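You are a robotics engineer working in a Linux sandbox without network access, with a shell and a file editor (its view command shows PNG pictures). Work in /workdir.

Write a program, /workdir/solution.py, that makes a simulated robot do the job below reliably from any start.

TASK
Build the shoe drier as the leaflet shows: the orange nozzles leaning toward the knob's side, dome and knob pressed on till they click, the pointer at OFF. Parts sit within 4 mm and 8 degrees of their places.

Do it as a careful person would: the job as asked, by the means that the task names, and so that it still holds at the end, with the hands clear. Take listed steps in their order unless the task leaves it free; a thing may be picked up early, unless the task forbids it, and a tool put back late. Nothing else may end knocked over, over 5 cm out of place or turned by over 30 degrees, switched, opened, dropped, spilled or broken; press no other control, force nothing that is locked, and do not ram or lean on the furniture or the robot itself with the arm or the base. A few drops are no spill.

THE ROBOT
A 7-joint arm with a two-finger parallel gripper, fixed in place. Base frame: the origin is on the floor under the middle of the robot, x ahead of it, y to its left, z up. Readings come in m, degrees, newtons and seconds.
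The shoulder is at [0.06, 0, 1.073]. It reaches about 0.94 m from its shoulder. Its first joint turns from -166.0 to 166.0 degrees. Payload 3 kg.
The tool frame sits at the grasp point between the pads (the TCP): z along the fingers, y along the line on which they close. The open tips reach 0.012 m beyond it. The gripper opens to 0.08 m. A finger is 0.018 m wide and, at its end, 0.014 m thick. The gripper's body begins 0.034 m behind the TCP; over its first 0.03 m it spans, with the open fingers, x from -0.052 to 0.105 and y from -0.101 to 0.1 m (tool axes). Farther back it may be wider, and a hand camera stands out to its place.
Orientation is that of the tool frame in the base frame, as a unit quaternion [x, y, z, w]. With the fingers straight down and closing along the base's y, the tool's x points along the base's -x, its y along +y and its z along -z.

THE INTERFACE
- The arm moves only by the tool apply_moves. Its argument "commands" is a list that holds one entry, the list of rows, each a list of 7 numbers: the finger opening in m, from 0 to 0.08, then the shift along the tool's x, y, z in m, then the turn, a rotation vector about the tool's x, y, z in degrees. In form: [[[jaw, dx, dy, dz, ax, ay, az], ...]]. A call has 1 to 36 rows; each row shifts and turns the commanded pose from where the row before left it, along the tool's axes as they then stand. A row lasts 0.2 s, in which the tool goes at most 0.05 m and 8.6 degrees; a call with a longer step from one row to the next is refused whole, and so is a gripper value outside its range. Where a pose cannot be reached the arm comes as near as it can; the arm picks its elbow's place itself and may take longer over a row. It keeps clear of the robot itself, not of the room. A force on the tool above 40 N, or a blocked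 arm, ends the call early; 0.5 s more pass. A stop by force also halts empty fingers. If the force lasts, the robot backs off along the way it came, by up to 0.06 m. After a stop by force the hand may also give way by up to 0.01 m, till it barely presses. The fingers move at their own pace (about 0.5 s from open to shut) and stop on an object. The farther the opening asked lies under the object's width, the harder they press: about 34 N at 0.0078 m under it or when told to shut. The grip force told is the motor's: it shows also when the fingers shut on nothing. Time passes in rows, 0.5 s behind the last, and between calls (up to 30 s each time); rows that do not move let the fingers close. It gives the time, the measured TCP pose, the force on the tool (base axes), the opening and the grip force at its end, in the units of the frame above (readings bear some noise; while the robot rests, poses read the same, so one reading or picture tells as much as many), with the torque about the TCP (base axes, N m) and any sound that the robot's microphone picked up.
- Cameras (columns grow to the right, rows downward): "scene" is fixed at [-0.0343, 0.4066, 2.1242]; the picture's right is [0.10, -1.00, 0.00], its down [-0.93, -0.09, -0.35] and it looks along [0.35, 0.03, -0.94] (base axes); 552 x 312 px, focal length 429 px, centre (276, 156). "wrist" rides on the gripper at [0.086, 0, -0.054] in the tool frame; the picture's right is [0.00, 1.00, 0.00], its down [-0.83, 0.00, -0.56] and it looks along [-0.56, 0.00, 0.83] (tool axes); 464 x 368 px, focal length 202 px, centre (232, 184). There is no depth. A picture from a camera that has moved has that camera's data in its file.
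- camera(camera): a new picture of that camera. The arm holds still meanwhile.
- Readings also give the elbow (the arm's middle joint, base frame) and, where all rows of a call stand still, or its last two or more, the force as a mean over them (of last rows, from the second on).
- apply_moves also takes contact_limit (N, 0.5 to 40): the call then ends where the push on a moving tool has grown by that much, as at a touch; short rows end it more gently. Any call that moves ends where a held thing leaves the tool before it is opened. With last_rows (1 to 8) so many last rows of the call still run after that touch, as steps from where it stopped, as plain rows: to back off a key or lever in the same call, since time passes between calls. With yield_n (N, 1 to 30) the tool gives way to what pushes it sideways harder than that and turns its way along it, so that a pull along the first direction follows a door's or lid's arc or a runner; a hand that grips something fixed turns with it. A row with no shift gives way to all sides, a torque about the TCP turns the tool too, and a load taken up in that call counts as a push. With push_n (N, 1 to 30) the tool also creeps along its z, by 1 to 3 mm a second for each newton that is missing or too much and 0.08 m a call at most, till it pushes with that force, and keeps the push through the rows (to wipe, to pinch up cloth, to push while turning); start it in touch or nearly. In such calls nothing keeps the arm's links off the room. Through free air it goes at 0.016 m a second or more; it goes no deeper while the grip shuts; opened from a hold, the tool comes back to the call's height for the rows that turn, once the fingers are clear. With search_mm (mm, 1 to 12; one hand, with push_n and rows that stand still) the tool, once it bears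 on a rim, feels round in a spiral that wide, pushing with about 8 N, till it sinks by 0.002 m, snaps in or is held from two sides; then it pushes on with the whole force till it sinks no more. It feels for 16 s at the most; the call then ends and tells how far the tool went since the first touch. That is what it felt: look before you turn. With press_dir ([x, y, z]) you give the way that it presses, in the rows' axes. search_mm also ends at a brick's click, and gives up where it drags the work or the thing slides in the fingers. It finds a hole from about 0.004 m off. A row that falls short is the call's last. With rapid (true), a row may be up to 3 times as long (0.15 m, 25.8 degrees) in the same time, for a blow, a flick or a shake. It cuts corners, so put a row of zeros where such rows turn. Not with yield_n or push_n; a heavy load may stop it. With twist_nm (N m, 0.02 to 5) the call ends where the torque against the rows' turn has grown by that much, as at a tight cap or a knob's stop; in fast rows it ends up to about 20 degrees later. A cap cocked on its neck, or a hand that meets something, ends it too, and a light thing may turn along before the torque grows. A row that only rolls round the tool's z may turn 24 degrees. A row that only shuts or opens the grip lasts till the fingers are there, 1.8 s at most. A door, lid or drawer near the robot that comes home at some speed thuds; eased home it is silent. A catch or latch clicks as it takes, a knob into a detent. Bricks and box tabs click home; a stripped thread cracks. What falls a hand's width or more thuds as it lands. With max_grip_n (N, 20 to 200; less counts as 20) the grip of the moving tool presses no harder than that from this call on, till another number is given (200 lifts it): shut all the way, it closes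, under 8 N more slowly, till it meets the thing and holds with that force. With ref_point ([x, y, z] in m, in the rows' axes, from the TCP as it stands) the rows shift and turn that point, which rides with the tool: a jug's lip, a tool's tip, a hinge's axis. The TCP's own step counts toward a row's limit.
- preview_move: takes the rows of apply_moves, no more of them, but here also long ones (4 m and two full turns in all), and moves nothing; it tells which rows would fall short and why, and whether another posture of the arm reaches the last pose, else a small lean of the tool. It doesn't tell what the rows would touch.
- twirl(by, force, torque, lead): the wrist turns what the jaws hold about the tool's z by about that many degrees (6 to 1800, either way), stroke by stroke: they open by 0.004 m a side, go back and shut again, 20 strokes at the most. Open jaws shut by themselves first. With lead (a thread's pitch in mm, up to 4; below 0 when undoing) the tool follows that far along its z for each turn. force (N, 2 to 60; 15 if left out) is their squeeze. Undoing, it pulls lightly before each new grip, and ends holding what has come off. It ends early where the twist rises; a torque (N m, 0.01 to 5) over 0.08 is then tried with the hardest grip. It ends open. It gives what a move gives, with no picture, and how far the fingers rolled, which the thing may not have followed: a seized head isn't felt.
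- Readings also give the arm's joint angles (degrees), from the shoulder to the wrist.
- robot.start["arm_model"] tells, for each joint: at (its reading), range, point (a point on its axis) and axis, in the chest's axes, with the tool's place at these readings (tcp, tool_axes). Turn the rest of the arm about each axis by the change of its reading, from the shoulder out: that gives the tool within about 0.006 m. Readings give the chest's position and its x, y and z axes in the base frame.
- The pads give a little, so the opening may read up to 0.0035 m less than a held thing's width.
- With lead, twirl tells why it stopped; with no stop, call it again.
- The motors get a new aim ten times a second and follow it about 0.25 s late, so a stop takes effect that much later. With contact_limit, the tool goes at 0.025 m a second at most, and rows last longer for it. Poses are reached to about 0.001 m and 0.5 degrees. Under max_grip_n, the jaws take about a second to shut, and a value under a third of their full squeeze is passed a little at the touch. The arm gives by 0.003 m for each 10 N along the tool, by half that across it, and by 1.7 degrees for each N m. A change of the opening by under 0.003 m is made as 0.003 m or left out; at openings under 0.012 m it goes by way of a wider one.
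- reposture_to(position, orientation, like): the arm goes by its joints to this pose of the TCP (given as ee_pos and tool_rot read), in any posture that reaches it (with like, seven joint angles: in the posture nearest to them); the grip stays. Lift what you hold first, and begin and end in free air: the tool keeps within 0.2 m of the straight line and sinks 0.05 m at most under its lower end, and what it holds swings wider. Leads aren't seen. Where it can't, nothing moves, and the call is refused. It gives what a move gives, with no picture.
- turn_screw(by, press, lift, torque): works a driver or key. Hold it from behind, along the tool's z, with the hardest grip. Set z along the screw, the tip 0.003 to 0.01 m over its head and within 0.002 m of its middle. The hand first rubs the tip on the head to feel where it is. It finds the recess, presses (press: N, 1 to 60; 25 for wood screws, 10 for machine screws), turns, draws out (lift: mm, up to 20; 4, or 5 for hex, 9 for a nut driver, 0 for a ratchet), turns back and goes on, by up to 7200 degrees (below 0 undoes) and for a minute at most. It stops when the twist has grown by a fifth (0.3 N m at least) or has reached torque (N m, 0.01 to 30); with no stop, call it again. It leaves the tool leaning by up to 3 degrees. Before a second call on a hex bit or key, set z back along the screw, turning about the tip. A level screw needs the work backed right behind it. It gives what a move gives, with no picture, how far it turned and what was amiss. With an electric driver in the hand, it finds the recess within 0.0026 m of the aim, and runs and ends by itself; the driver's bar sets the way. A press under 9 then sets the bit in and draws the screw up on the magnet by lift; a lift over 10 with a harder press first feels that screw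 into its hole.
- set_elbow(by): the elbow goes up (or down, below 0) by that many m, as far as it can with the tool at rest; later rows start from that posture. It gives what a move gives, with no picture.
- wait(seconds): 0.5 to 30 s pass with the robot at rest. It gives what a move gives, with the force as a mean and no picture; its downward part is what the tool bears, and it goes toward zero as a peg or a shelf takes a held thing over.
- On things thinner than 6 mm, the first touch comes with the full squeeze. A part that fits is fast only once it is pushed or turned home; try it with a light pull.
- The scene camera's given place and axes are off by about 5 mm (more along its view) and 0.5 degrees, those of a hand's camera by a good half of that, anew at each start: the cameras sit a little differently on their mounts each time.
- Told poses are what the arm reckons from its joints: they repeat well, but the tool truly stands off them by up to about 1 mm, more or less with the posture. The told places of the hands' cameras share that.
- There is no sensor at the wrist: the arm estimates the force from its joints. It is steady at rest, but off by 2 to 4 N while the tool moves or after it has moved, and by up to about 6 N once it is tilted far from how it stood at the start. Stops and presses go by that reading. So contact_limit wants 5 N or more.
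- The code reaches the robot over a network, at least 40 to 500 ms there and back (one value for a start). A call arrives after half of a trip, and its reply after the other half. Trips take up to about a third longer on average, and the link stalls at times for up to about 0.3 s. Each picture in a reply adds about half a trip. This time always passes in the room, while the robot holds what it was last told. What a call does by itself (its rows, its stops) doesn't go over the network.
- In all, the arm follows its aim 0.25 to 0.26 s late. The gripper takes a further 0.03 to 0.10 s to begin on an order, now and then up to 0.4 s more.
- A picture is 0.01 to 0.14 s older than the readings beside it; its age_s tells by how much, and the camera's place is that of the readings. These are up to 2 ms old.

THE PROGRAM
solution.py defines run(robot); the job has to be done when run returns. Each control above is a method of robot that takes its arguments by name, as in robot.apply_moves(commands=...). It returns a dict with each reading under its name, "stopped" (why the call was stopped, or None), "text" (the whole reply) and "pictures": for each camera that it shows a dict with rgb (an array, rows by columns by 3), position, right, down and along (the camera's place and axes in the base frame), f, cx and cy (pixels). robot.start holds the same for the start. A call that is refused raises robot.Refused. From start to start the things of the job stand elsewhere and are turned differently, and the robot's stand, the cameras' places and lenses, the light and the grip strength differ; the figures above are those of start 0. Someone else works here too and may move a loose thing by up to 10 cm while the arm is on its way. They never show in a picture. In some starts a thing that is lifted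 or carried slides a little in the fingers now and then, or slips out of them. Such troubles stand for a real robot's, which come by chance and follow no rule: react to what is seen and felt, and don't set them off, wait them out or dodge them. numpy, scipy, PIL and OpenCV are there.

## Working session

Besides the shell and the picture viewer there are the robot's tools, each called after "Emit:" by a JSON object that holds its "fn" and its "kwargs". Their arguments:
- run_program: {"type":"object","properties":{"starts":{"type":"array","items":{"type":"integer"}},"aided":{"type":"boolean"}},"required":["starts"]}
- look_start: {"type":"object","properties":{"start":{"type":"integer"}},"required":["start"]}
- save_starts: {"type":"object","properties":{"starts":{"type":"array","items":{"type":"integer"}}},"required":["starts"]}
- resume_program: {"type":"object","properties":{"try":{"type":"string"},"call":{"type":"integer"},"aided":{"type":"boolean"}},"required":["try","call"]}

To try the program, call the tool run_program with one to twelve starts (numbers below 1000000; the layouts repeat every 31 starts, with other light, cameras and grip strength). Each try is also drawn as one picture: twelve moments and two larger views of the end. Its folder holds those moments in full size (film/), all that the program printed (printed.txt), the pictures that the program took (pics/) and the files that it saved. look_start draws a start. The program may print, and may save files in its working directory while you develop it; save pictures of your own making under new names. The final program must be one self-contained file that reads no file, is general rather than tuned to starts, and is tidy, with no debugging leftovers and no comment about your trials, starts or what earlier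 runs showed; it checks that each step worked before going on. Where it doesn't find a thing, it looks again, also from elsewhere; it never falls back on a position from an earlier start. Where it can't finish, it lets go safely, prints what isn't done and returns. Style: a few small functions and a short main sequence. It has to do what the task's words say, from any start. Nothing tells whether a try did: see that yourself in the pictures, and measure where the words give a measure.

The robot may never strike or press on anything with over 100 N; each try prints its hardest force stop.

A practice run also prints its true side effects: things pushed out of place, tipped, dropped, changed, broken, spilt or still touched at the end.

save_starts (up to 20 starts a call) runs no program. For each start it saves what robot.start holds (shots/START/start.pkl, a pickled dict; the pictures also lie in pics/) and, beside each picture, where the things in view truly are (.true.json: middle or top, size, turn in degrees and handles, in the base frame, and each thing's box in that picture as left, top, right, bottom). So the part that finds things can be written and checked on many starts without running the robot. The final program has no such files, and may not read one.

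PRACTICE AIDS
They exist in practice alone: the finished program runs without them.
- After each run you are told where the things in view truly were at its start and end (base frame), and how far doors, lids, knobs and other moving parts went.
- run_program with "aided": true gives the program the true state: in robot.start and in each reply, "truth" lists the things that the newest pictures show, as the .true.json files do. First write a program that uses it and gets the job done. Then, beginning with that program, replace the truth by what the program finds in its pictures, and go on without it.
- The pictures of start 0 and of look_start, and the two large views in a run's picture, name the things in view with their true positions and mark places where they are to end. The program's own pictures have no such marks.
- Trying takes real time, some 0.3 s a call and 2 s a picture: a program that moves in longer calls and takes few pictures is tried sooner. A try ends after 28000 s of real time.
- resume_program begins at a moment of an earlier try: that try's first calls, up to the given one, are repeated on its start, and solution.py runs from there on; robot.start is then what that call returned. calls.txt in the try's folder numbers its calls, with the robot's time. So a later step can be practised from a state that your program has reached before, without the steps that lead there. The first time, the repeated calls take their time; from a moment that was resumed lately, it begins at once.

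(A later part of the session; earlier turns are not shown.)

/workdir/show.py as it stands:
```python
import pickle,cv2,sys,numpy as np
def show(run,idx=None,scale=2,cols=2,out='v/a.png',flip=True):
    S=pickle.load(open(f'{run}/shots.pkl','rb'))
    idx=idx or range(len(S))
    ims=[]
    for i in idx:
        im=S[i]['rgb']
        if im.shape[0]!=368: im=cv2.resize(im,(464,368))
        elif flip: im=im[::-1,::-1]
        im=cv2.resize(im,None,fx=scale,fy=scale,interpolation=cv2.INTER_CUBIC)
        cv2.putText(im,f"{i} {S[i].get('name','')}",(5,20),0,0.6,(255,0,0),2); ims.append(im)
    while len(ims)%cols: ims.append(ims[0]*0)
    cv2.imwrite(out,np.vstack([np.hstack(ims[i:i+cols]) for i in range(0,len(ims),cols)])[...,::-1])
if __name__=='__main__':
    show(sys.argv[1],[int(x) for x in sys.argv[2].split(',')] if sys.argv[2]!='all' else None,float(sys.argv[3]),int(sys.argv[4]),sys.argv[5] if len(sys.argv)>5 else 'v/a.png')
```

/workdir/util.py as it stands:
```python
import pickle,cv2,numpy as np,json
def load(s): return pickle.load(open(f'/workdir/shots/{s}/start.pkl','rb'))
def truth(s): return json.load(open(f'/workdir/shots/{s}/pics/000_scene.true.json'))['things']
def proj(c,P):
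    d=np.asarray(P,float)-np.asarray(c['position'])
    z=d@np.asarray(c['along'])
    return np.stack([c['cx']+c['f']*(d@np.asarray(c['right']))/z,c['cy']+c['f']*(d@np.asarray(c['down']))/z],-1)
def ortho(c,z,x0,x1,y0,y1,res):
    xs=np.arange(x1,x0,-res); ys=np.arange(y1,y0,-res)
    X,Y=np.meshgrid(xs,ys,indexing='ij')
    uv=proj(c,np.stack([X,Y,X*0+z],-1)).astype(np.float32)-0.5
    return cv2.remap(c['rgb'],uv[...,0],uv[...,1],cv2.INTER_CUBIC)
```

```bash
cd /workdir; cat solution.py; cat fit0.py; cat shapes0.py; cat lib1.py
```

```text
import numpy as np, pickle, cv2
from scipy.spatial.transform import Rotation as Rot
def toolR(az, tilt=0.0):
    """tool -x points to azimuth az (deg), fingers lean toward az by tilt"""
    return Rot.from_euler('z',az,degrees=True).as_matrix()@Rot.from_euler('y',-tilt,degrees=True).as_matrix()@np.diag([-1.,1,-1])
class Arm:
    def __init__(s,robot):
        s.r=robot; s.last=robot.start; s.jaw=0.08; s.shots=[]
    @property
    def p(s): return np.array(s.last['ee_pos'])
    @property
    def R(s): return Rot.from_quat(s.last['tool_rot']).as_matrix()
    def go(s,p=None,R=None,jaw=None,step=0.045,**kw):
        p0,R0=s.p,s.R
        p=p0 if p is None else np.array(p,float); R=R0 if R is None else R
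        if jaw is not None: s.jaw=jaw
        rv=Rot.from_matrix(R0.T@R).as_rotvec(degrees=True)
        n=max(1,int(np.ceil(max(np.linalg.norm(p-p0)/step,np.linalg.norm(rv)/8))))
        rows=[];Rc=R0
        for i in range(n):
            rows.append([s.jaw,*(Rc.T@(p-p0)/n),*(rv/n)])
            Rc=Rc@Rot.from_rotvec(rv/n,degrees=True).as_matrix()
        rows=[[float(x) for x in r] for r in rows]
        for i in range(0,n,36):
            s.last=s.r.apply_moves(commands=[rows[i:i+36]],**kw)
            if s.last['stopped']: print('stopped',s.last['stopped']); break
        e=s.p-p
        print('go',np.round(p,4),'err',np.round(e*1000,1),round(np.degrees(Rot.from_matrix(s.R.T@R).magnitude()),2),'F',s.last['force'],'w',s.last['grip_width'],'q',s.last['joint angles'])
        return s.last
    def shot(s,name='',cam='wrist'):
        r=s.r.camera(camera=cam)
        c=dict(r['pictures'][cam]); c['name']=name; c['p']=s.p; c['R']=s.R; c['truth']=r.get('truth'); c['w']=s.last['grip_width']
        s.shots.append(c); return c
    def save(s): pickle.dump(s.shots,open('shots.pkl','wb'))
SHOULDER=np.array([0.06,0,1.073])
def unit(v): return v/np.linalg.norm(v,axis=-1,keepdims=True)
def arm_pose(p,R):
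    """elbow-up posture; returns elbow, wrist, a6, stretch, q5,q6,q7"""
    z=R[...,2]; up=np.array([0,0,1.])
    L1,L2=np.hypot(.316,.0825),np.hypot(.384,.0825)
    out=p-SHOULDER; out=unit(out*[1,1,0])
    side=np.cross(up,out)
    u=unit(np.cross(z,side)+1e-6)
    for _ in range(12):
        W=p-.207*z-.088*u
        d=np.linalg.norm(W-SHOULDER,axis=-1,keepdims=True); e=(W-SHOULDER)/d
        side=unit(np.cross(up,e)); n=np.cross(e,side)
        a=np.clip((L1**2-L2**2+d**2)/(2*d),-L1,L1)
        E=SHOULDER+a*e+np.sqrt(L1**2-a**2)*n
        f=unit(W-E); g=np.arctan2(.0825,.384)
        a5=np.cos(g)*f-np.sin(g)*np.cross(f,side)
        v=a5-z*np.sum(a5*z,-1,keepdims=True)
        v=unit(v)*np.sign(np.sum(v*u,-1,keepdims=True))
        u=unit(u+2*v)
    a6=np.cross(u,z)
    dot=lambda a,b:np.sum(a*b,-1)
    q5=np.degrees(np.arctan2(dot(np.cross(side,a6),a5),dot(side,a6)))
    q6=np.degrees(np.arctan2(dot(a5,u),dot(a5,z)))
    q7=np.degrees(np.arctan2(dot(u,R[...,1]),-dot(u,R[...,0])))
    return E,W,a6,d[...,0],q5,q6,(q7+225)%360-225
def posture(p,R):
    E,W,a6,d,q5,q6,q7=arm_pose(np.array(p,float),R)
    e=E-SHOULDER; w=W-SHOULDER; q1=np.arctan2(w[1],w[0]); o=np.array([np.cos(q1),np.sin(q1),0])
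    q2=np.arctan2(e@o,e[2])-np.arctan2(.0825,.316)
    f=W-E; q4=np.arctan2(f@o,f[2])+np.arctan2(.0825,.384)-q2
    return [float(x) for x in (*np.degrees([q1,q2,0,q4]),q5,q6,q7)]
class Arm2:
    def __init__(s,robot):
        s.r=robot; s.last=robot.start; s.jaw=0.08; s.shots=[]; s.sync()
    def sync(s): s.cp=np.array(s.last['ee_pos']); s.cR=Rot.from_quat(s.last['tool_rot']).as_matrix()
    @property
    def p(s): return np.array(s.last['ee_pos'])
    def say(s,tag):
        L=s.last; extra={k:v for k,v in L.items() if not k.startswith('stop') and k not in ('mean force','text','t','ee_pos','tool_rot','force','moment','grip_width','gripper_force','joint angles','elbow','chest position','chest axes','truth','pictures',"joints allow a turn about the tool's z of") and v is not None}
        print(tag,L['t'],L['ee_pos'],'e',np.round((s.p-s.cp)*1000,1),'F',L['force'],'M',L['moment'],'w',L['grip_width'],L['gripper_force'],extra,(L['stopped'] or '')[:150])
    def rep(s,p,R):
        s.last=s.r.reposture_to(position=list(map(float,p)),orientation=Rot.from_matrix(R).as_quat().tolist(),like=posture(p,R)); s.cp=np.array(p,float); s.cR=R
    def go(s,p=None,R=None,jaw=None,step=0.04,still=1,tag=None,**kw):
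        p0,R0=s.cp,s.cR
        p=p0 if p is None else np.array(p,float); R=R0 if R is None else R
        if jaw is not None: s.jaw=jaw
        rv=Rot.from_matrix(R0.T@R).as_rotvec(degrees=True)
        n=max(1,int(np.ceil(max(np.linalg.norm(p-p0)/step,np.linalg.norm(rv)/8))))
        rows=[];Rc=R0
        for i in range(n):
            rows.append([s.jaw,*(Rc.T@(p-p0)/n),*(rv/n)]); Rc=Rc@Rot.from_rotvec(rv/n,degrees=True).as_matrix()
        rows=[[float(x) for x in r] for r in rows]+[[s.jaw,0,0,0,0,0,0]]*still
        s.last=s.r.apply_moves(commands=[rows],**kw); s.cp,s.cR=p,R
        if tag or s.last['stopped']: s.say(tag)
        if s.last['stopped'] or 'push_n' in kw: s.cp=s.p
    def shot(s,name='',cam='wrist'):
        r=s.r.camera(camera=cam)
        c=dict(r['pictures'][cam]); c['name']=name; c['p']=s.p; c['R']=s.cR; c['truth']=r.get('truth'); c['w']=s.last['grip_width']
        s.shots.append(c); return c
    def save(s): pickle.dump(s.shots,open('shots.pkl','wb'))
def run(robot):
    a=Arm2(robot)
    T=[t for t in robot.start['truth'] if t['name']=='drier base'][0]
    c=np.array(T['centre']); b=np.degrees(np.arctan2(c[1],c[0]-.06))
    def at(bear,r,z): return np.array([.06+r*np.cos(np.radians(bear)),r*np.sin(np.radians(bear)),z])
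    a.go([*a.cp[:2],1.15])
    for db in (-32,3,38):
        a.rep(at(b+db,.53,1.16),toolR(b+db,-10)); a.go(still=2); a.shot('near')
    for db in (35,12,-10,-30):
        a.rep(at(b+db,.76,1.14),toolR(b+db+180,-15)); a.go(still=2); a.shot('far')
    r=np.hypot(c[0]-.06,c[1])
    for roll in (90,-90):
        R=toolR(b+roll); a.rep(at(b,min(r,.72),1.0)+.0*R[:,0]+[0,0,.03],R); a.go(still=2); a.shot('cal')
    a.save()
import numpy as np, cv2, pickle
from scipy.spatial.transform import Rotation as Rot
from util import truth
def unit(v): return v/(np.linalg.norm(v,axis=-1,keepdims=True)+1e-30)
def verts(rings,n,at=(0,0)):
    rings=np.array([list(r)+[0]*(5-len(r)) for r in rings],float)
    z,a,b,r,dy=rings.T[:,:,None]
    r=np.clip(r,.005,np.minimum(a,b)*.999)
    ang=np.concatenate([np.linspace(k,k+1,n+1)*np.pi/2 for k in range(4)])
    sx,sy=np.repeat([1,-1,-1,1],n+1),np.repeat([1,1,-1,-1],n+1)
    x=sx*(a-r)+r*np.cos(ang)+at[0]; y=sy*(b-r)+r*np.sin(ang)+dy+at[1]
    return np.stack([x,y,z+0*x],-1).reshape(-1,3)/1000
def topo(K,n,off=0):
    M=4*n+4; k,m=np.divmod(np.arange((K-1)*M),M); a=k*M+m; b=k*M+(m+1)%M
    return np.vstack([np.c_[a,b,b+M],np.c_[a,b+M,a+M]])+off
def edges(T):
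    H={(t[i],t[(i+1)%3]):(j,t[(i+2)%3]) for j,t in enumerate(T.tolist()) for i in range(3)}
    return np.array([(a,b,j,H[b,a][0],c) for (a,b),(j,c) in H.items() if (b,a) in H])
class Model:
    def __init__(s,fn,params,n):
        s.fn,s.p,s.n=fn,dict(params),n; T=[];off=0;s.ring=[]
        for rings,at in fn(s.p): T.append(topo(len(rings),n,off)); off+=len(rings)*(4*n+4)
        s.T=np.vstack(T); s.E=edges(s.T)
    def V(s,p=None): return np.vstack([verts(r,s.n,at) for r,at in s.fn(p or s.p)])
def campose(c,h):
    R=np.array([c['right'],c['down'],c['along']]).T
    return np.array(c['position'])+R@h[:3],R@Rot.from_rotvec(h[3:6]).as_matrix()
def project(c,h,X):
    o,R=campose(c,h); L=(X-o)@R
    xy=L[:,:2]/L[:,2:]
    if len(h)>6: xy=xy*(1+h[6]+h[7]*np.sum(xy**2,1,keepdims=True))
    return xy*c['f']+[c['cx']-.5,c['cy']-.5],L[:,2]
def cross2(a,b): return a[...,0]*b[...,1]-a[...,1]*b[...,0]
def contour(m,c,h,X,crease=50,gap=2.5):
    uv,z=project(c,h,X); T=m.T
    area=-cross2(uv[T[:,1]]-uv[T[:,0]],uv[T[:,2]]-uv[T[:,0]]); front=area>0
    N=unit(np.cross(X[T[:,1]]-X[T[:,0]],X[T[:,2]]-X[T[:,0]]))
    E=m.E; sharp=(np.sum(N[E[:,2]]*N[E[:,3]],1)<np.cos(np.radians(crease)))&(E[:,0]<E[:,1])&(abs(X[E[:,0],2]-X[E[:,1],2])<1e-6)
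    E=E[front[E[:,2]]&(~front[E[:,3]]|sharp)&(z[E[:,0]]>.02)&(z[E[:,1]]>.02)]
    L=np.linalg.norm(uv[E[:,1]]-uv[E[:,0]],axis=1); cum=np.cumsum(L); s=np.arange(gap/2,cum[-1],gap)
    i=np.searchsorted(cum,s); t=1-(cum[i]-s)/L[i]; a,b=E[i,0],E[i,1]
    P=X[a]+t[:,None]*(X[b]-X[a]); p,d=project(c,h,P)
    e=unit(uv[b]-uv[a]); n=np.c_[-e[:,1],e[:,0]]
    F=T[front&(z[T].min(1)>.02)]; A=area[front&(z[T].min(1)>.02)]; q=(p+.4*n)[:,None]
    w=np.stack([-cross2(uv[F[:,(k+2)%3]]-uv[F[:,(k+1)%3]],q-uv[F[:,(k+1)%3]])/A for k in range(3)],-1)
    inside=(w>=0).all(-1); depth=1/np.sum(w/z[F],-1)
    hid=(inside&(depth<d[:,None]-.0015)).any(1)
    ok=~hid&(p>4).all(1)&(p[:,0]<459)&(p[:,1]<330)&~((p[:,1]>228)&(abs(p[:,0]-232)>70))
    ok&=np.abs(area[E[i,2]])>1e-3
    return a[ok],b[ok],t[ok],n[ok]
def measure(img,p,n,sig,feat=None):
    d=np.arange(-3*sig-1,3*sig+1.01,.25); e=np.c_[n[:,1],-n[:,0]]
    prof=0
    for k in (-1,0,1):
        q=(p[:,None]+d[:,None]*n[:,None]+k*e[:,None]).astype(np.float32)
        prof=prof+cv2.remap(img,q[...,0],q[...,1],cv2.INTER_CUBIC,borderMode=cv2.BORDER_REPLICATE)/3
    g=np.linalg.norm(prof[:,4:]-prof[:,:-4],axis=-1); d=d[2:-2]
    pk=(g[:,1:-1]>=g[:,2:])&(g[:,1:-1]>g[:,:-2])
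    sc=pk*np.sqrt(g[:,1:-1])*np.exp(-.5*(d[1:-1]/sig)**2); j=sc.argmax(1)+1; r=np.arange(len(p))
    a,b,c=g[r,j-1],g[r,j],g[r,j+1]
    off=d[j]+.125*(a-c)/np.minimum(a-2*b+c,-1e-6)
    return off,b**2/(b**2+15**2)*(sc.max(1)>0)
def place(V,pose): return V@Rot.from_euler('z',pose[2]).as_matrix().T+[pose[0],pose[1],.74]
def fit(items,h,sigs,free_h=True,free_shape=True,nh=6,crease=50):
    """items: list of dict(model,pose,views)"""
    for sig in sigs:
        blocks=[]; nv=len(h); 
        for it in items:
            m=it['model']; keys=[k for k in m.p if free_shape and not k.startswith('_')]
            it['i0']=nv; it['keys']=keys; nv+=3+len(keys)
        A=np.zeros((nv,nv)); B=np.zeros(nv); stats=[]
        for it in items:
            m=it['model']; X=place(m.V(),it['pose']); dX=[]
            for k in range(3): dX.append((place(m.V(),it['pose']+1e-5*np.eye(3)[k])-X)/1e-5)
            for k in it['keys']: dX.append((place(m.V({**m.p,k:m.p[k]+.01}),it['pose'])-X)/.01)
            rs=[]
            for c in it['views']:
                a,b,t,n=contour(m,c,h,X,it.get('crease',crease))
                if len(a)<5: continue
                S=lambda Y:Y[a]+t[:,None]*(Y[b]-Y[a])
                P=S(X); p,_=project(c,h,P)
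                off,w=measure(c['rgb'].astype(np.float32),p,n,sig)
                w=w/(1+(off/(.6*sig))**2)**2
                J=np.zeros((len(a),nv))
                if free_h:
                    for k in range(nh): J[:,k]=np.sum((project(c,h+1e-6*np.eye(len(h))[k],P)[0]-p)*n,1)/1e-6
                for k,D in enumerate(dX):
                    e=1e-6 if k<3 else 1e-3
                    J[:,it['i0']+k]=np.sum((project(c,h,P+e*S(D))[0]-p)*n,1)/e
                A+=J.T@(J*w[:,None]); B+=J.T@(w*off); rs.append(np.median(abs(off)))
                c['dbg']=(p,n,off,w)
            stats.append(round(float(np.mean(rs)),2))
        lam=np.r_[[1e4]*3,[1e3]*(len(h)-3)]
        for it in items: lam=np.r_[lam,1e4,1e4,10,[6.]*len(it['keys'])]
        d=np.linalg.solve(A+np.diag(lam),B); h=h+d[:len(h)]
        for it in items:
            i=it['i0']; it['pose']=it['pose']+d[i:i+3]
            for k,key in enumerate(it['keys']): it['model'].p[key]+=float(d[i+3+k])
    print('res',stats,'h',np.round(h[:3]*1000,2),np.round(np.degrees(h[3:6]),2),h[6:].round(4))
    return h
def draw(views,out,half=70,sc=3,cols=4):
    ims=[]
    for c in views:
        p,n,off,w=c['dbg']; u,v=np.round((p.min(0)+p.max(0))/2)
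        im=cv2.getRectSubPix(c['rgb'],(2*half,2*half),(u-.5,v-.5)); im=cv2.resize(im,None,fx=sc,fy=sc,interpolation=cv2.INTER_CUBIC)
        for q,ww in zip(p,w):
            x,y=(q-[u,v]+half+.5)*sc-.5; cv2.circle(im,(int(round(x)),int(round(y))),1,(0,255,255) if ww>.3 else (255,0,255),-1)
        ims.append(im[::-1,::-1])
    while len(ims)%cols: ims.append(ims[0]*0)
    cv2.imwrite(out,np.vstack([np.hstack(ims[i:i+cols]) for i in range(0,len(ims),cols)])[...,::-1])
from fit0 import *
C=lambda z,r:(z,r,r,r)
def cyl(p): return [([C(0,.05),C(0,p['r']-p['c0']),C(p['c0'],p['r']),C(p['h']-p['c'],p['r']),C(p['h'],p['r']-p['c']),C(p['h'],.05)],(0,0))]
def O(z,a,b,r,d): return (z,a+d,b+d,r+d)
def duct(p):
    a,b,r=p['a'],p['b'],p['r']
    return [([O(0,a,b,r,-p['w']),O(0,a,b,r,-p['c0']),O(p['c0'],a,b,r,0),O(p['h']-p['c'],a,b,r,0),O(p['h'],a,b,r,-p['c']),O(p['h'],a,b,r,-p['w']),O(0,a,b,r,-p['w'])],(0,0))]
def collar(p):
    a,b,r=p['a'],p['b'],p['r']; o=lambda z,d:O(z,a,b,r,d)
    return [([o(0,0),o(0,p['d0']),o(p['zr'],p['d1']),o(p['zr'],p['d2']),o(p['zf'],p['d3']),o(p['zf'],p['w']),o(p['h'],p['w']),o(p['h'],0),o(0,0)],(0,0))]
def lofted(K):
    def f(p):
        R=[(p.get('z%d'%k,0),p['a%d'%k],p['b%d'%k],p['r%d'%k],p.get('y%d'%k,0)) for k in range(K)]
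        R=[(0,)+R[0][1:4]+(0,)]+R
        return [([(0,R[0][1]*.01,R[0][2]*.01,R[0][3]*.01)]+R+[(R[-1][0],R[-1][1]*.01,R[-1][2]*.01,R[-1][3]*.01,R[-1][4])],(0,0))]
    return f
def LP(R):
    p={}
    for k,r in enumerate(R):
        for n,v in zip('zabry',r):
            if not(n=='y' and k==0): p[n+str(k)]=v
    return p
def cap(r): return (r[0],r[1]*.01,r[2]*.01,r[3]*.01)
def solid(R): return [cap(R[0])]+R+[cap(R[-1])]
def base(p):
    H=p['H']; L=[(solid([(p['z0'],p['A'],p['B'],p['R']),(H-p['c'],p['A'],p['B'],p['R']),(H,p['A']-p['c'],p['B']-p['c'],p['R']-p['c']/2)]),(0,0))]
    def sock(a,b,r,h,c): return [O(H,a,b,r,0),O(H+h-c,a,b,r,0),O(H+h,a,b,r,-c)]
    for s in (-1,1):
        L.append((solid(sock(p['a'],p['b'],p['r'],p['h'],p['_c'])),(s*p['x'],p['y'])))
        L.append((solid(sock(p['ga'],p['gb'],p['gr'],p['gh'],p['_c'])),(s*p['gx'],p['gy'])))
    L.append((sock(p['rr'],p['rr'],p['rr'],p['rh'],p['_c'])+[C(H+p['rh'],p['ri']+p['rc']),C(H+p['rh']-p['rc'],p['ri']),C(H,p['ri']),C(H,p['rr'])],(p['rx'],p['ry'])))
    L.append((solid([C(H,p['k0']),C(H+p['_kh0'],p['k0']),C(H+p['_kh0'],p['k1']),C(H+p['kh'],p['k1'])]),(p['kx'],p['ky'])))
    return L
M={'cedar plug':Model(cyl,dict(r=17.5,c0=1.5,c=1.5,h=31),10),
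'vent dome':Model(cyl,dict(r=25.5,c0=.5,c=2.5,h=37),10),
'timer knob':Model(cyl,dict(r=14.3,c0=.3,c=1.5,h=20),10),
'long air duct':Model(duct,dict(a=13,b=17,r=8,w=2.5,c0=1,c=1.2,h=160),5),
'short air duct':Model(duct,dict(a=12,b=9,r=6,w=2.5,c0=1,c=1.2,h=100),5),
'drip collar':Model(collar,dict(a=17,b=21,r=12,w=2.7,d0=25,d1=28,d2=25.5,d3=22.5,zr=10,zf=3,h=22),5),
'glove nozzle':Model(lofted(6),LP([(18,15.5,12.5,10),(29,22,11,9),(35,25,10,8),(56,25,10,8),(66,20,8,6.7),(70,12,4,3)]),5),
'shoe nozzle':Model(lofted(5),LP([(21,16.5,20.5,12,0),(32,17,21,12.6,-2.3),(44,17,21.6,13,-9),(55,15,20.7,11.8,-19),(62,10,15,7,-28)]),5),
'drier base':Model(base,dict(z0=3,H=51,A=150,B=90,R=4,c=2,a=16,b=20,r=11,h=28,_c=.5,x=60,y=34,ga=15,gb=12,gr=9,gh=24,gx=122,gy=-56,rr=22,rh=12,ri=18.5,rc=1,rx=-45,ry=-53,k0=6.5,_kh0=1.5,k1=3,kh=14,kx=45,ky=-53),5)}
def hand_spheres(jaw):
    S=[]
    for s in (-1,1):
        S+=[(0,s*(jaw/2+.007),z,.011) for z in (.003,-.008)]+[(0,s*(jaw/2+.016),-.024,.015)]
    S+=[(0,y,z,r) for y in np.linspace(-.08,.08,9) for z,r in ((-.056,.027),(-.08,.033))]
    S+=[(-.04,0,-.055,.025),(.095,0,-.06,.026),(.06,0,-.075,.012),(0,-.06,-.12,.04)]
    S+=[(0,0,z,.05) for z in (-.12,-.16,-.2,-.24)]
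    return np.array(S)
def clearance(p,R,jaw,things):
    H=hand_spheres(jaw); C=p+H[:,:3]@R.T; r=H[:,3]
    E,W,a6,d,q5,q6,q7=arm_pose(p,R)
    A=np.array([W+(E-W)*t for t in np.linspace(0,1,8)]+[W+.05*a6])
    C=np.vstack([C,A]); r=np.r_[r,[.065]*len(A)]
    if d>.712 or not -205<q7<115 or not -30<q6<175 or d<.25: return -1
    m=(C[:,2]-r-.74).min()
    for t in things:
        a=np.radians(t['yaw']); L=(C-t['centre'])@Rot.from_euler('z',a).as_matrix()
        q=np.abs(L)-np.array(t['size'])/2
        m=min(m,(np.linalg.norm(np.maximum(q,0),axis=1)+np.minimum(q.max(1),0)-r).min())
    return m
def view_pose(T,az,zen,dist,off=10):
    R=toolR(az,zen-34+off)
    dirv=Rot.from_euler('z',az,degrees=True).apply([np.sin(np.radians(zen)),0,-np.cos(np.radians(zen))])
    return np.array(T)-dist*dirv-R@np.array([.086,0,-.054]),R
def safe_go(a,p,R,zs=1.02):
    a.go([*a.p[:2],max(zs,a.p[2])] if np.hypot(a.p[0]-.06,a.p[1])<.74 else [*(a.p[:2]*.9),zs])
    q0=a.last['joint angles'][6]; q1=arm_pose(np.array(p),R)[6]
    top=np.array([*p[:2],zs]) if np.hypot(p[0]-.06,p[1])<.74 else np.array([*(p[:2]*.9),zs])
    if abs(q1-q0)>150:
        mid=(a.p+top)/2; azm=np.degrees(np.arctan2(mid[1],mid[0]-.06))-(q0+q1)/2
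        a.go(mid,toolR(azm))
    a.go(top,R); a.go(p,R); a.go(p,R)
```

```bash
cd /workdir; python show.py runs/011_start31 all 1.2 3; python - <<'E'
import pickle
S=pickle.load(open('runs/011_start31/shots.pkl','rb'))
print(S[0].keys())
for t in S[1]['truth']: print(t)
from util import *
for t in truth(0): print(t)
E
```

```text
dict_keys(['position', 'right', 'down', 'along', 'f', 'cx', 'cy', 'age_s', 'rgb', 'name', 'p', 'R', 'truth', 'w'])
{'name': 'drier base', 'centre': [0.561, 0.499, 0.779], 'size': [0.3, 0.18, 0.079], 'yaw': -134.0, 'tilt': 0, 'foot_top_z': [0.74, 0.819]}
{'name': 'cedar plug', 'centre': [0.579, 0.34, 0.755], 'size': [0.035, 0.035, 0.031], 'yaw': 134.0, 'tilt': 0, 'foot_top_z': [0.74, 0.771]}
{'name': 'drip collar', 'centre': [0.307, 0.573, 0.751], 'size': [0.09, 0.098, 0.022], 'yaw': -167.0, 'tilt': 0, 'foot_top_z': [0.74, 0.762]}
{'name': 'long air duct', 'centre': [0.381, 0.3, 0.82], 'size': [0.026, 0.034, 0.16], 'yaw': 48.0, 'tilt': 0, 'foot_top_z': [0.74, 0.9]}
{'name': 'shoe nozzle', 'centre': [0.702, 0.281, 0.771], 'size': [0.034, 0.064, 0.062], 'yaw': -8.0, 'tilt': 0, 'foot_top_z': [0.74, 0.802]}
{'name': 'short air duct', 'centre': [0.63, 0.304, 0.79], 'size': [0.024, 0.018, 0.1], 'yaw': -33.0, 'tilt': 0, 'foot_top_z': [0.74, 0.84]}
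{'name': 'glove nozzle', 'centre': [0.465, 0.292, 0.775], 'size': [0.05, 0.025, 0.07], 'yaw': -15.0, 'tilt': 0, 'foot_top_z': [0.74, 0.81]}
{'name': 'drip collar', 'centre': [0.265, 0.762, 0.751], 'size': [0.09, 0.098, 0.022], 'yaw': 132.0, 'tilt': 0, 'foot_top_z': [0.74, 0.762]}
{'name': 'long air duct', 'centre': [0.095, 0.718, 0.82], 'size': [0.026, 0.034, 0.16], 'yaw': -72.0, 'tilt': 0, 'foot_top_z': [0.74, 0.9]}
{'name': 'shoe nozzle', 'centre': [0.635, 0.157, 0.771], 'size': [0.034, 0.064, 0.062], 'yaw': 100.0, 'tilt': 0, 'foot_top_z': [0.74, 0.802]}
{'name': 'short air duct', 'centre': [0.775, 0.472, 0.79], 'size': [0.024, 0.018, 0.1], 'yaw': -47.0, 'tilt': 0, 'foot_top_z': [0.74, 0.84]}
{'name': 'glove nozzle', 'centre': [0.7, 0.106, 0.775], 'size': [0.05, 0.025, 0.07], 'yaw': 24.0, 'tilt': 0, 'foot_top_z': [0.74, 0.81]}
{'name': 'vent dome', 'centre': [0.198, 0.487, 0.758], 'size': [0.051, 0.051, 0.037], 'yaw': 150.0, 'tilt': 0, 'foot_top_z': [0.74, 0.777]}
{'name': 'timer knob', 'centre': [0.596, 0.257, 0.75], 'size': [0.029, 0.029, 0.02], 'yaw': -137.0, 'tilt': 0, 'foot_top_z': [0.74, 0.76]}
{'name': 'drier base', 'centre': [0.561, 0.499, 0.779], 'size': [0.3, 0.18, 0.079], 'yaw': -134.0, 'tilt': 0, 'foot_top_z': [0.74, 0.819], 'box': [218, 85, 313, 181]}
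{'name': 'cedar plug', 'centre': [0.579, 0.34, 0.755], 'size': [0.035, 0.035, 0.031], 'yaw': 134.0, 'tilt': 0, 'foot_top_z': [0.74, 0.771], 'box': [306, 126, 316, 139]}
{'name': 'drip collar', 'centre': [0.307, 0.573, 0.751], 'size': [0.09, 0.098, 0.022], 'yaw': -167.0, 'tilt': 0, 'foot_top_z': [0.74, 0.762], 'box': [220, 189, 250, 216]}
{'name': 'long air duct', 'centre': [0.381, 0.301, 0.82], 'size': [0.026, 0.034, 0.16], 'yaw': 48.0, 'tilt': 0, 'foot_top_z': [0.74, 0.9], 'box': [313, 169, 329, 194]}
{'name': 'shoe nozzle', 'centre': [0.702, 0.281, 0.771], 'size': [0.034, 0.064, 0.062], 'yaw': -8.0, 'tilt': 0, 'foot_top_z': [0.74, 0.802], 'box': [320, 93, 340, 108]}
{'name': 'short air duct', 'centre': [0.63, 0.304, 0.79], 'size': [0.024, 0.018, 0.1], 'yaw': -33.0, 'tilt': 0, 'foot_top_z': [0.74, 0.84], 'box': [318, 106, 328, 125]}
{'name': 'glove nozzle', 'centre': [0.465, 0.292, 0.775], 'size': [0.05, 0.025, 0.07], 'yaw': -15.0, 'tilt': 0, 'foot_top_z': [0.74, 0.81], 'box': [318, 153, 329, 170]}
{'name': 'drip collar', 'centre': [0.265, 0.762, 0.751], 'size': [0.09, 0.098, 0.022], 'yaw': 132.0, 'tilt': 0, 'foot_top_z': [0.74, 0.762], 'box': [161, 195, 191, 225]}
{'name': 'long air duct', 'centre': [0.095, 0.718, 0.82], 'size': [0.026, 0.034, 0.16], 'yaw': -72.0, 'tilt': 0, 'foot_top_z': [0.74, 0.9], 'box': [165, 252, 186, 270]}
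{'name': 'shoe nozzle', 'centre': [0.635, 0.157, 0.771], 'size': [0.034, 0.064, 0.062], 'yaw': 100.0, 'tilt': 0, 'foot_top_z': [0.74, 0.802], 'box': [358, 108, 371, 132]}
{'name': 'short air duct', 'centre': [0.775, 0.472, 0.79], 'size': [0.024, 0.018, 0.1], 'yaw': -47.0, 'tilt': 0, 'foot_top_z': [0.74, 0.84], 'box': [275, 65, 282, 85]}
{'name': 'glove nozzle', 'centre': [0.7, 0.106, 0.775], 'size': [0.05, 0.025, 0.07], 'yaw': 24.0, 'tilt': 0, 'foot_top_z': [0.74, 0.81], 'box': [374, 95, 386, 113]}
{'name': 'vent dome', 'centre': [0.198, 0.488, 0.758], 'size': [0.051, 0.051, 0.037], 'yaw': 150.0, 'tilt': 0, 'foot_top_z': [0.74, 0.777], 'box': [249, 228, 266, 247]}
{'name': 'timer knob', 'centre': [0.596, 0.257, 0.75], 'size': [0.029, 0.029, 0.02], 'yaw': -137.0, 'tilt': 0, 'foot_top_z': [0.74, 0.76], 'box': [330, 126, 339, 136]}
```

View /workdir/v/a.png

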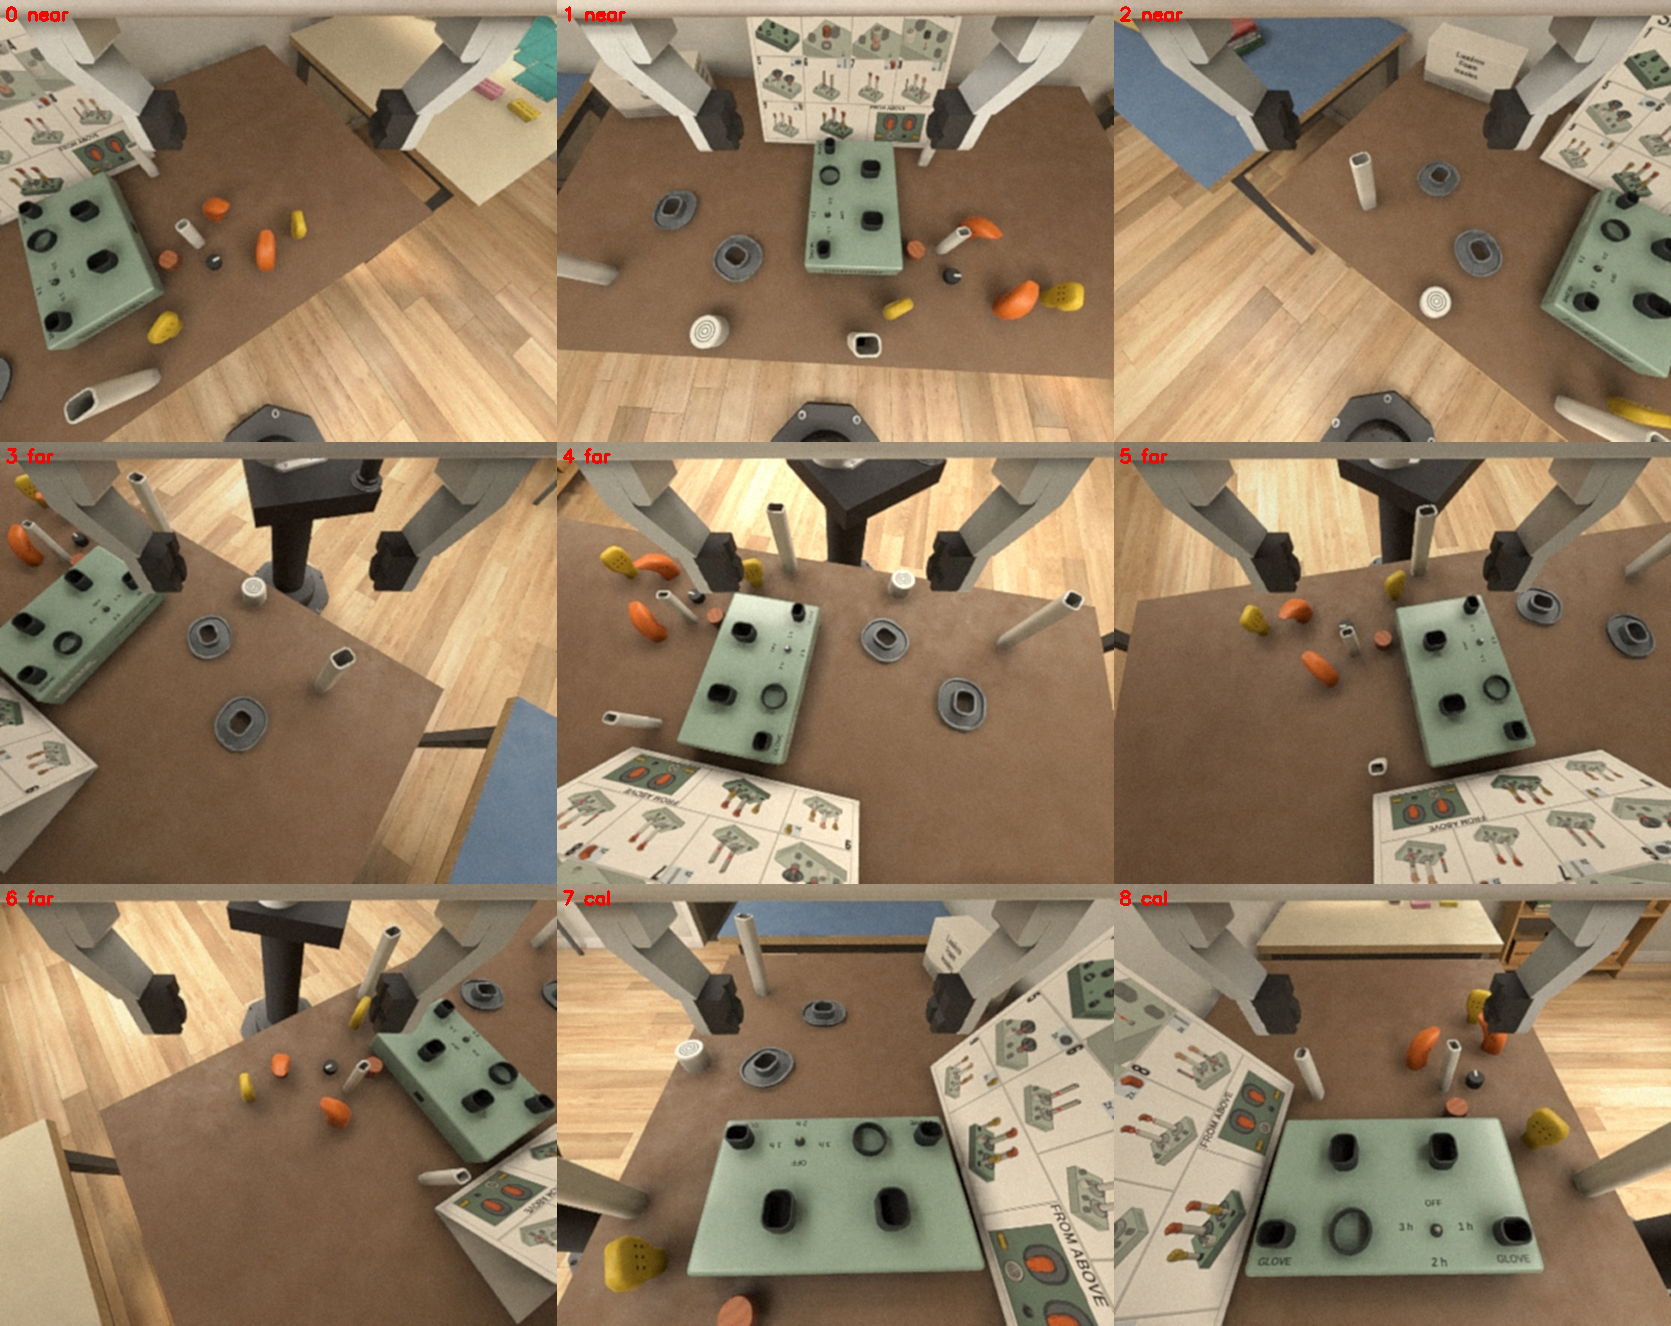

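```bash
cd /workdir; python - <<'E'
import pickle,cv2,numpy as np
ims=[]
for s in [1,33,3,35,5,6,38,8,9,41,11,31]:
    S=pickle.load(open(f'runs/011_start{s}/shots.pkl','rb'))
    im=S[1]['rgb'][::-1,::-1].copy(); cv2.putText(im,str(s),(5,20),0,.6,(255,0,0),2); ims.append(im)
cv2.imwrite('v/a.png',np.vstack([np.hstack(ims[i:i+4]) for i in range(0,12,4)])[...,::-1])
ims=[]
for s in [1,33,3,35,5,6,38,8,9,41,11,31]:
    S=pickle.load(open(f'runs/011_start{s}/shots.pkl','rb'))
    im=S[4]['rgb'][::-1,::-1].copy(); cv2.putText(im,str(s),(5,20),0,.6,(255,0,0),2); ims.append(im)
cv2.imwrite('v/b.png',np.vstack([np.hstack(ims[i:i+4]) for i in range(0,12,4)])[...,::-1])
E
```

```text
(no output)
```

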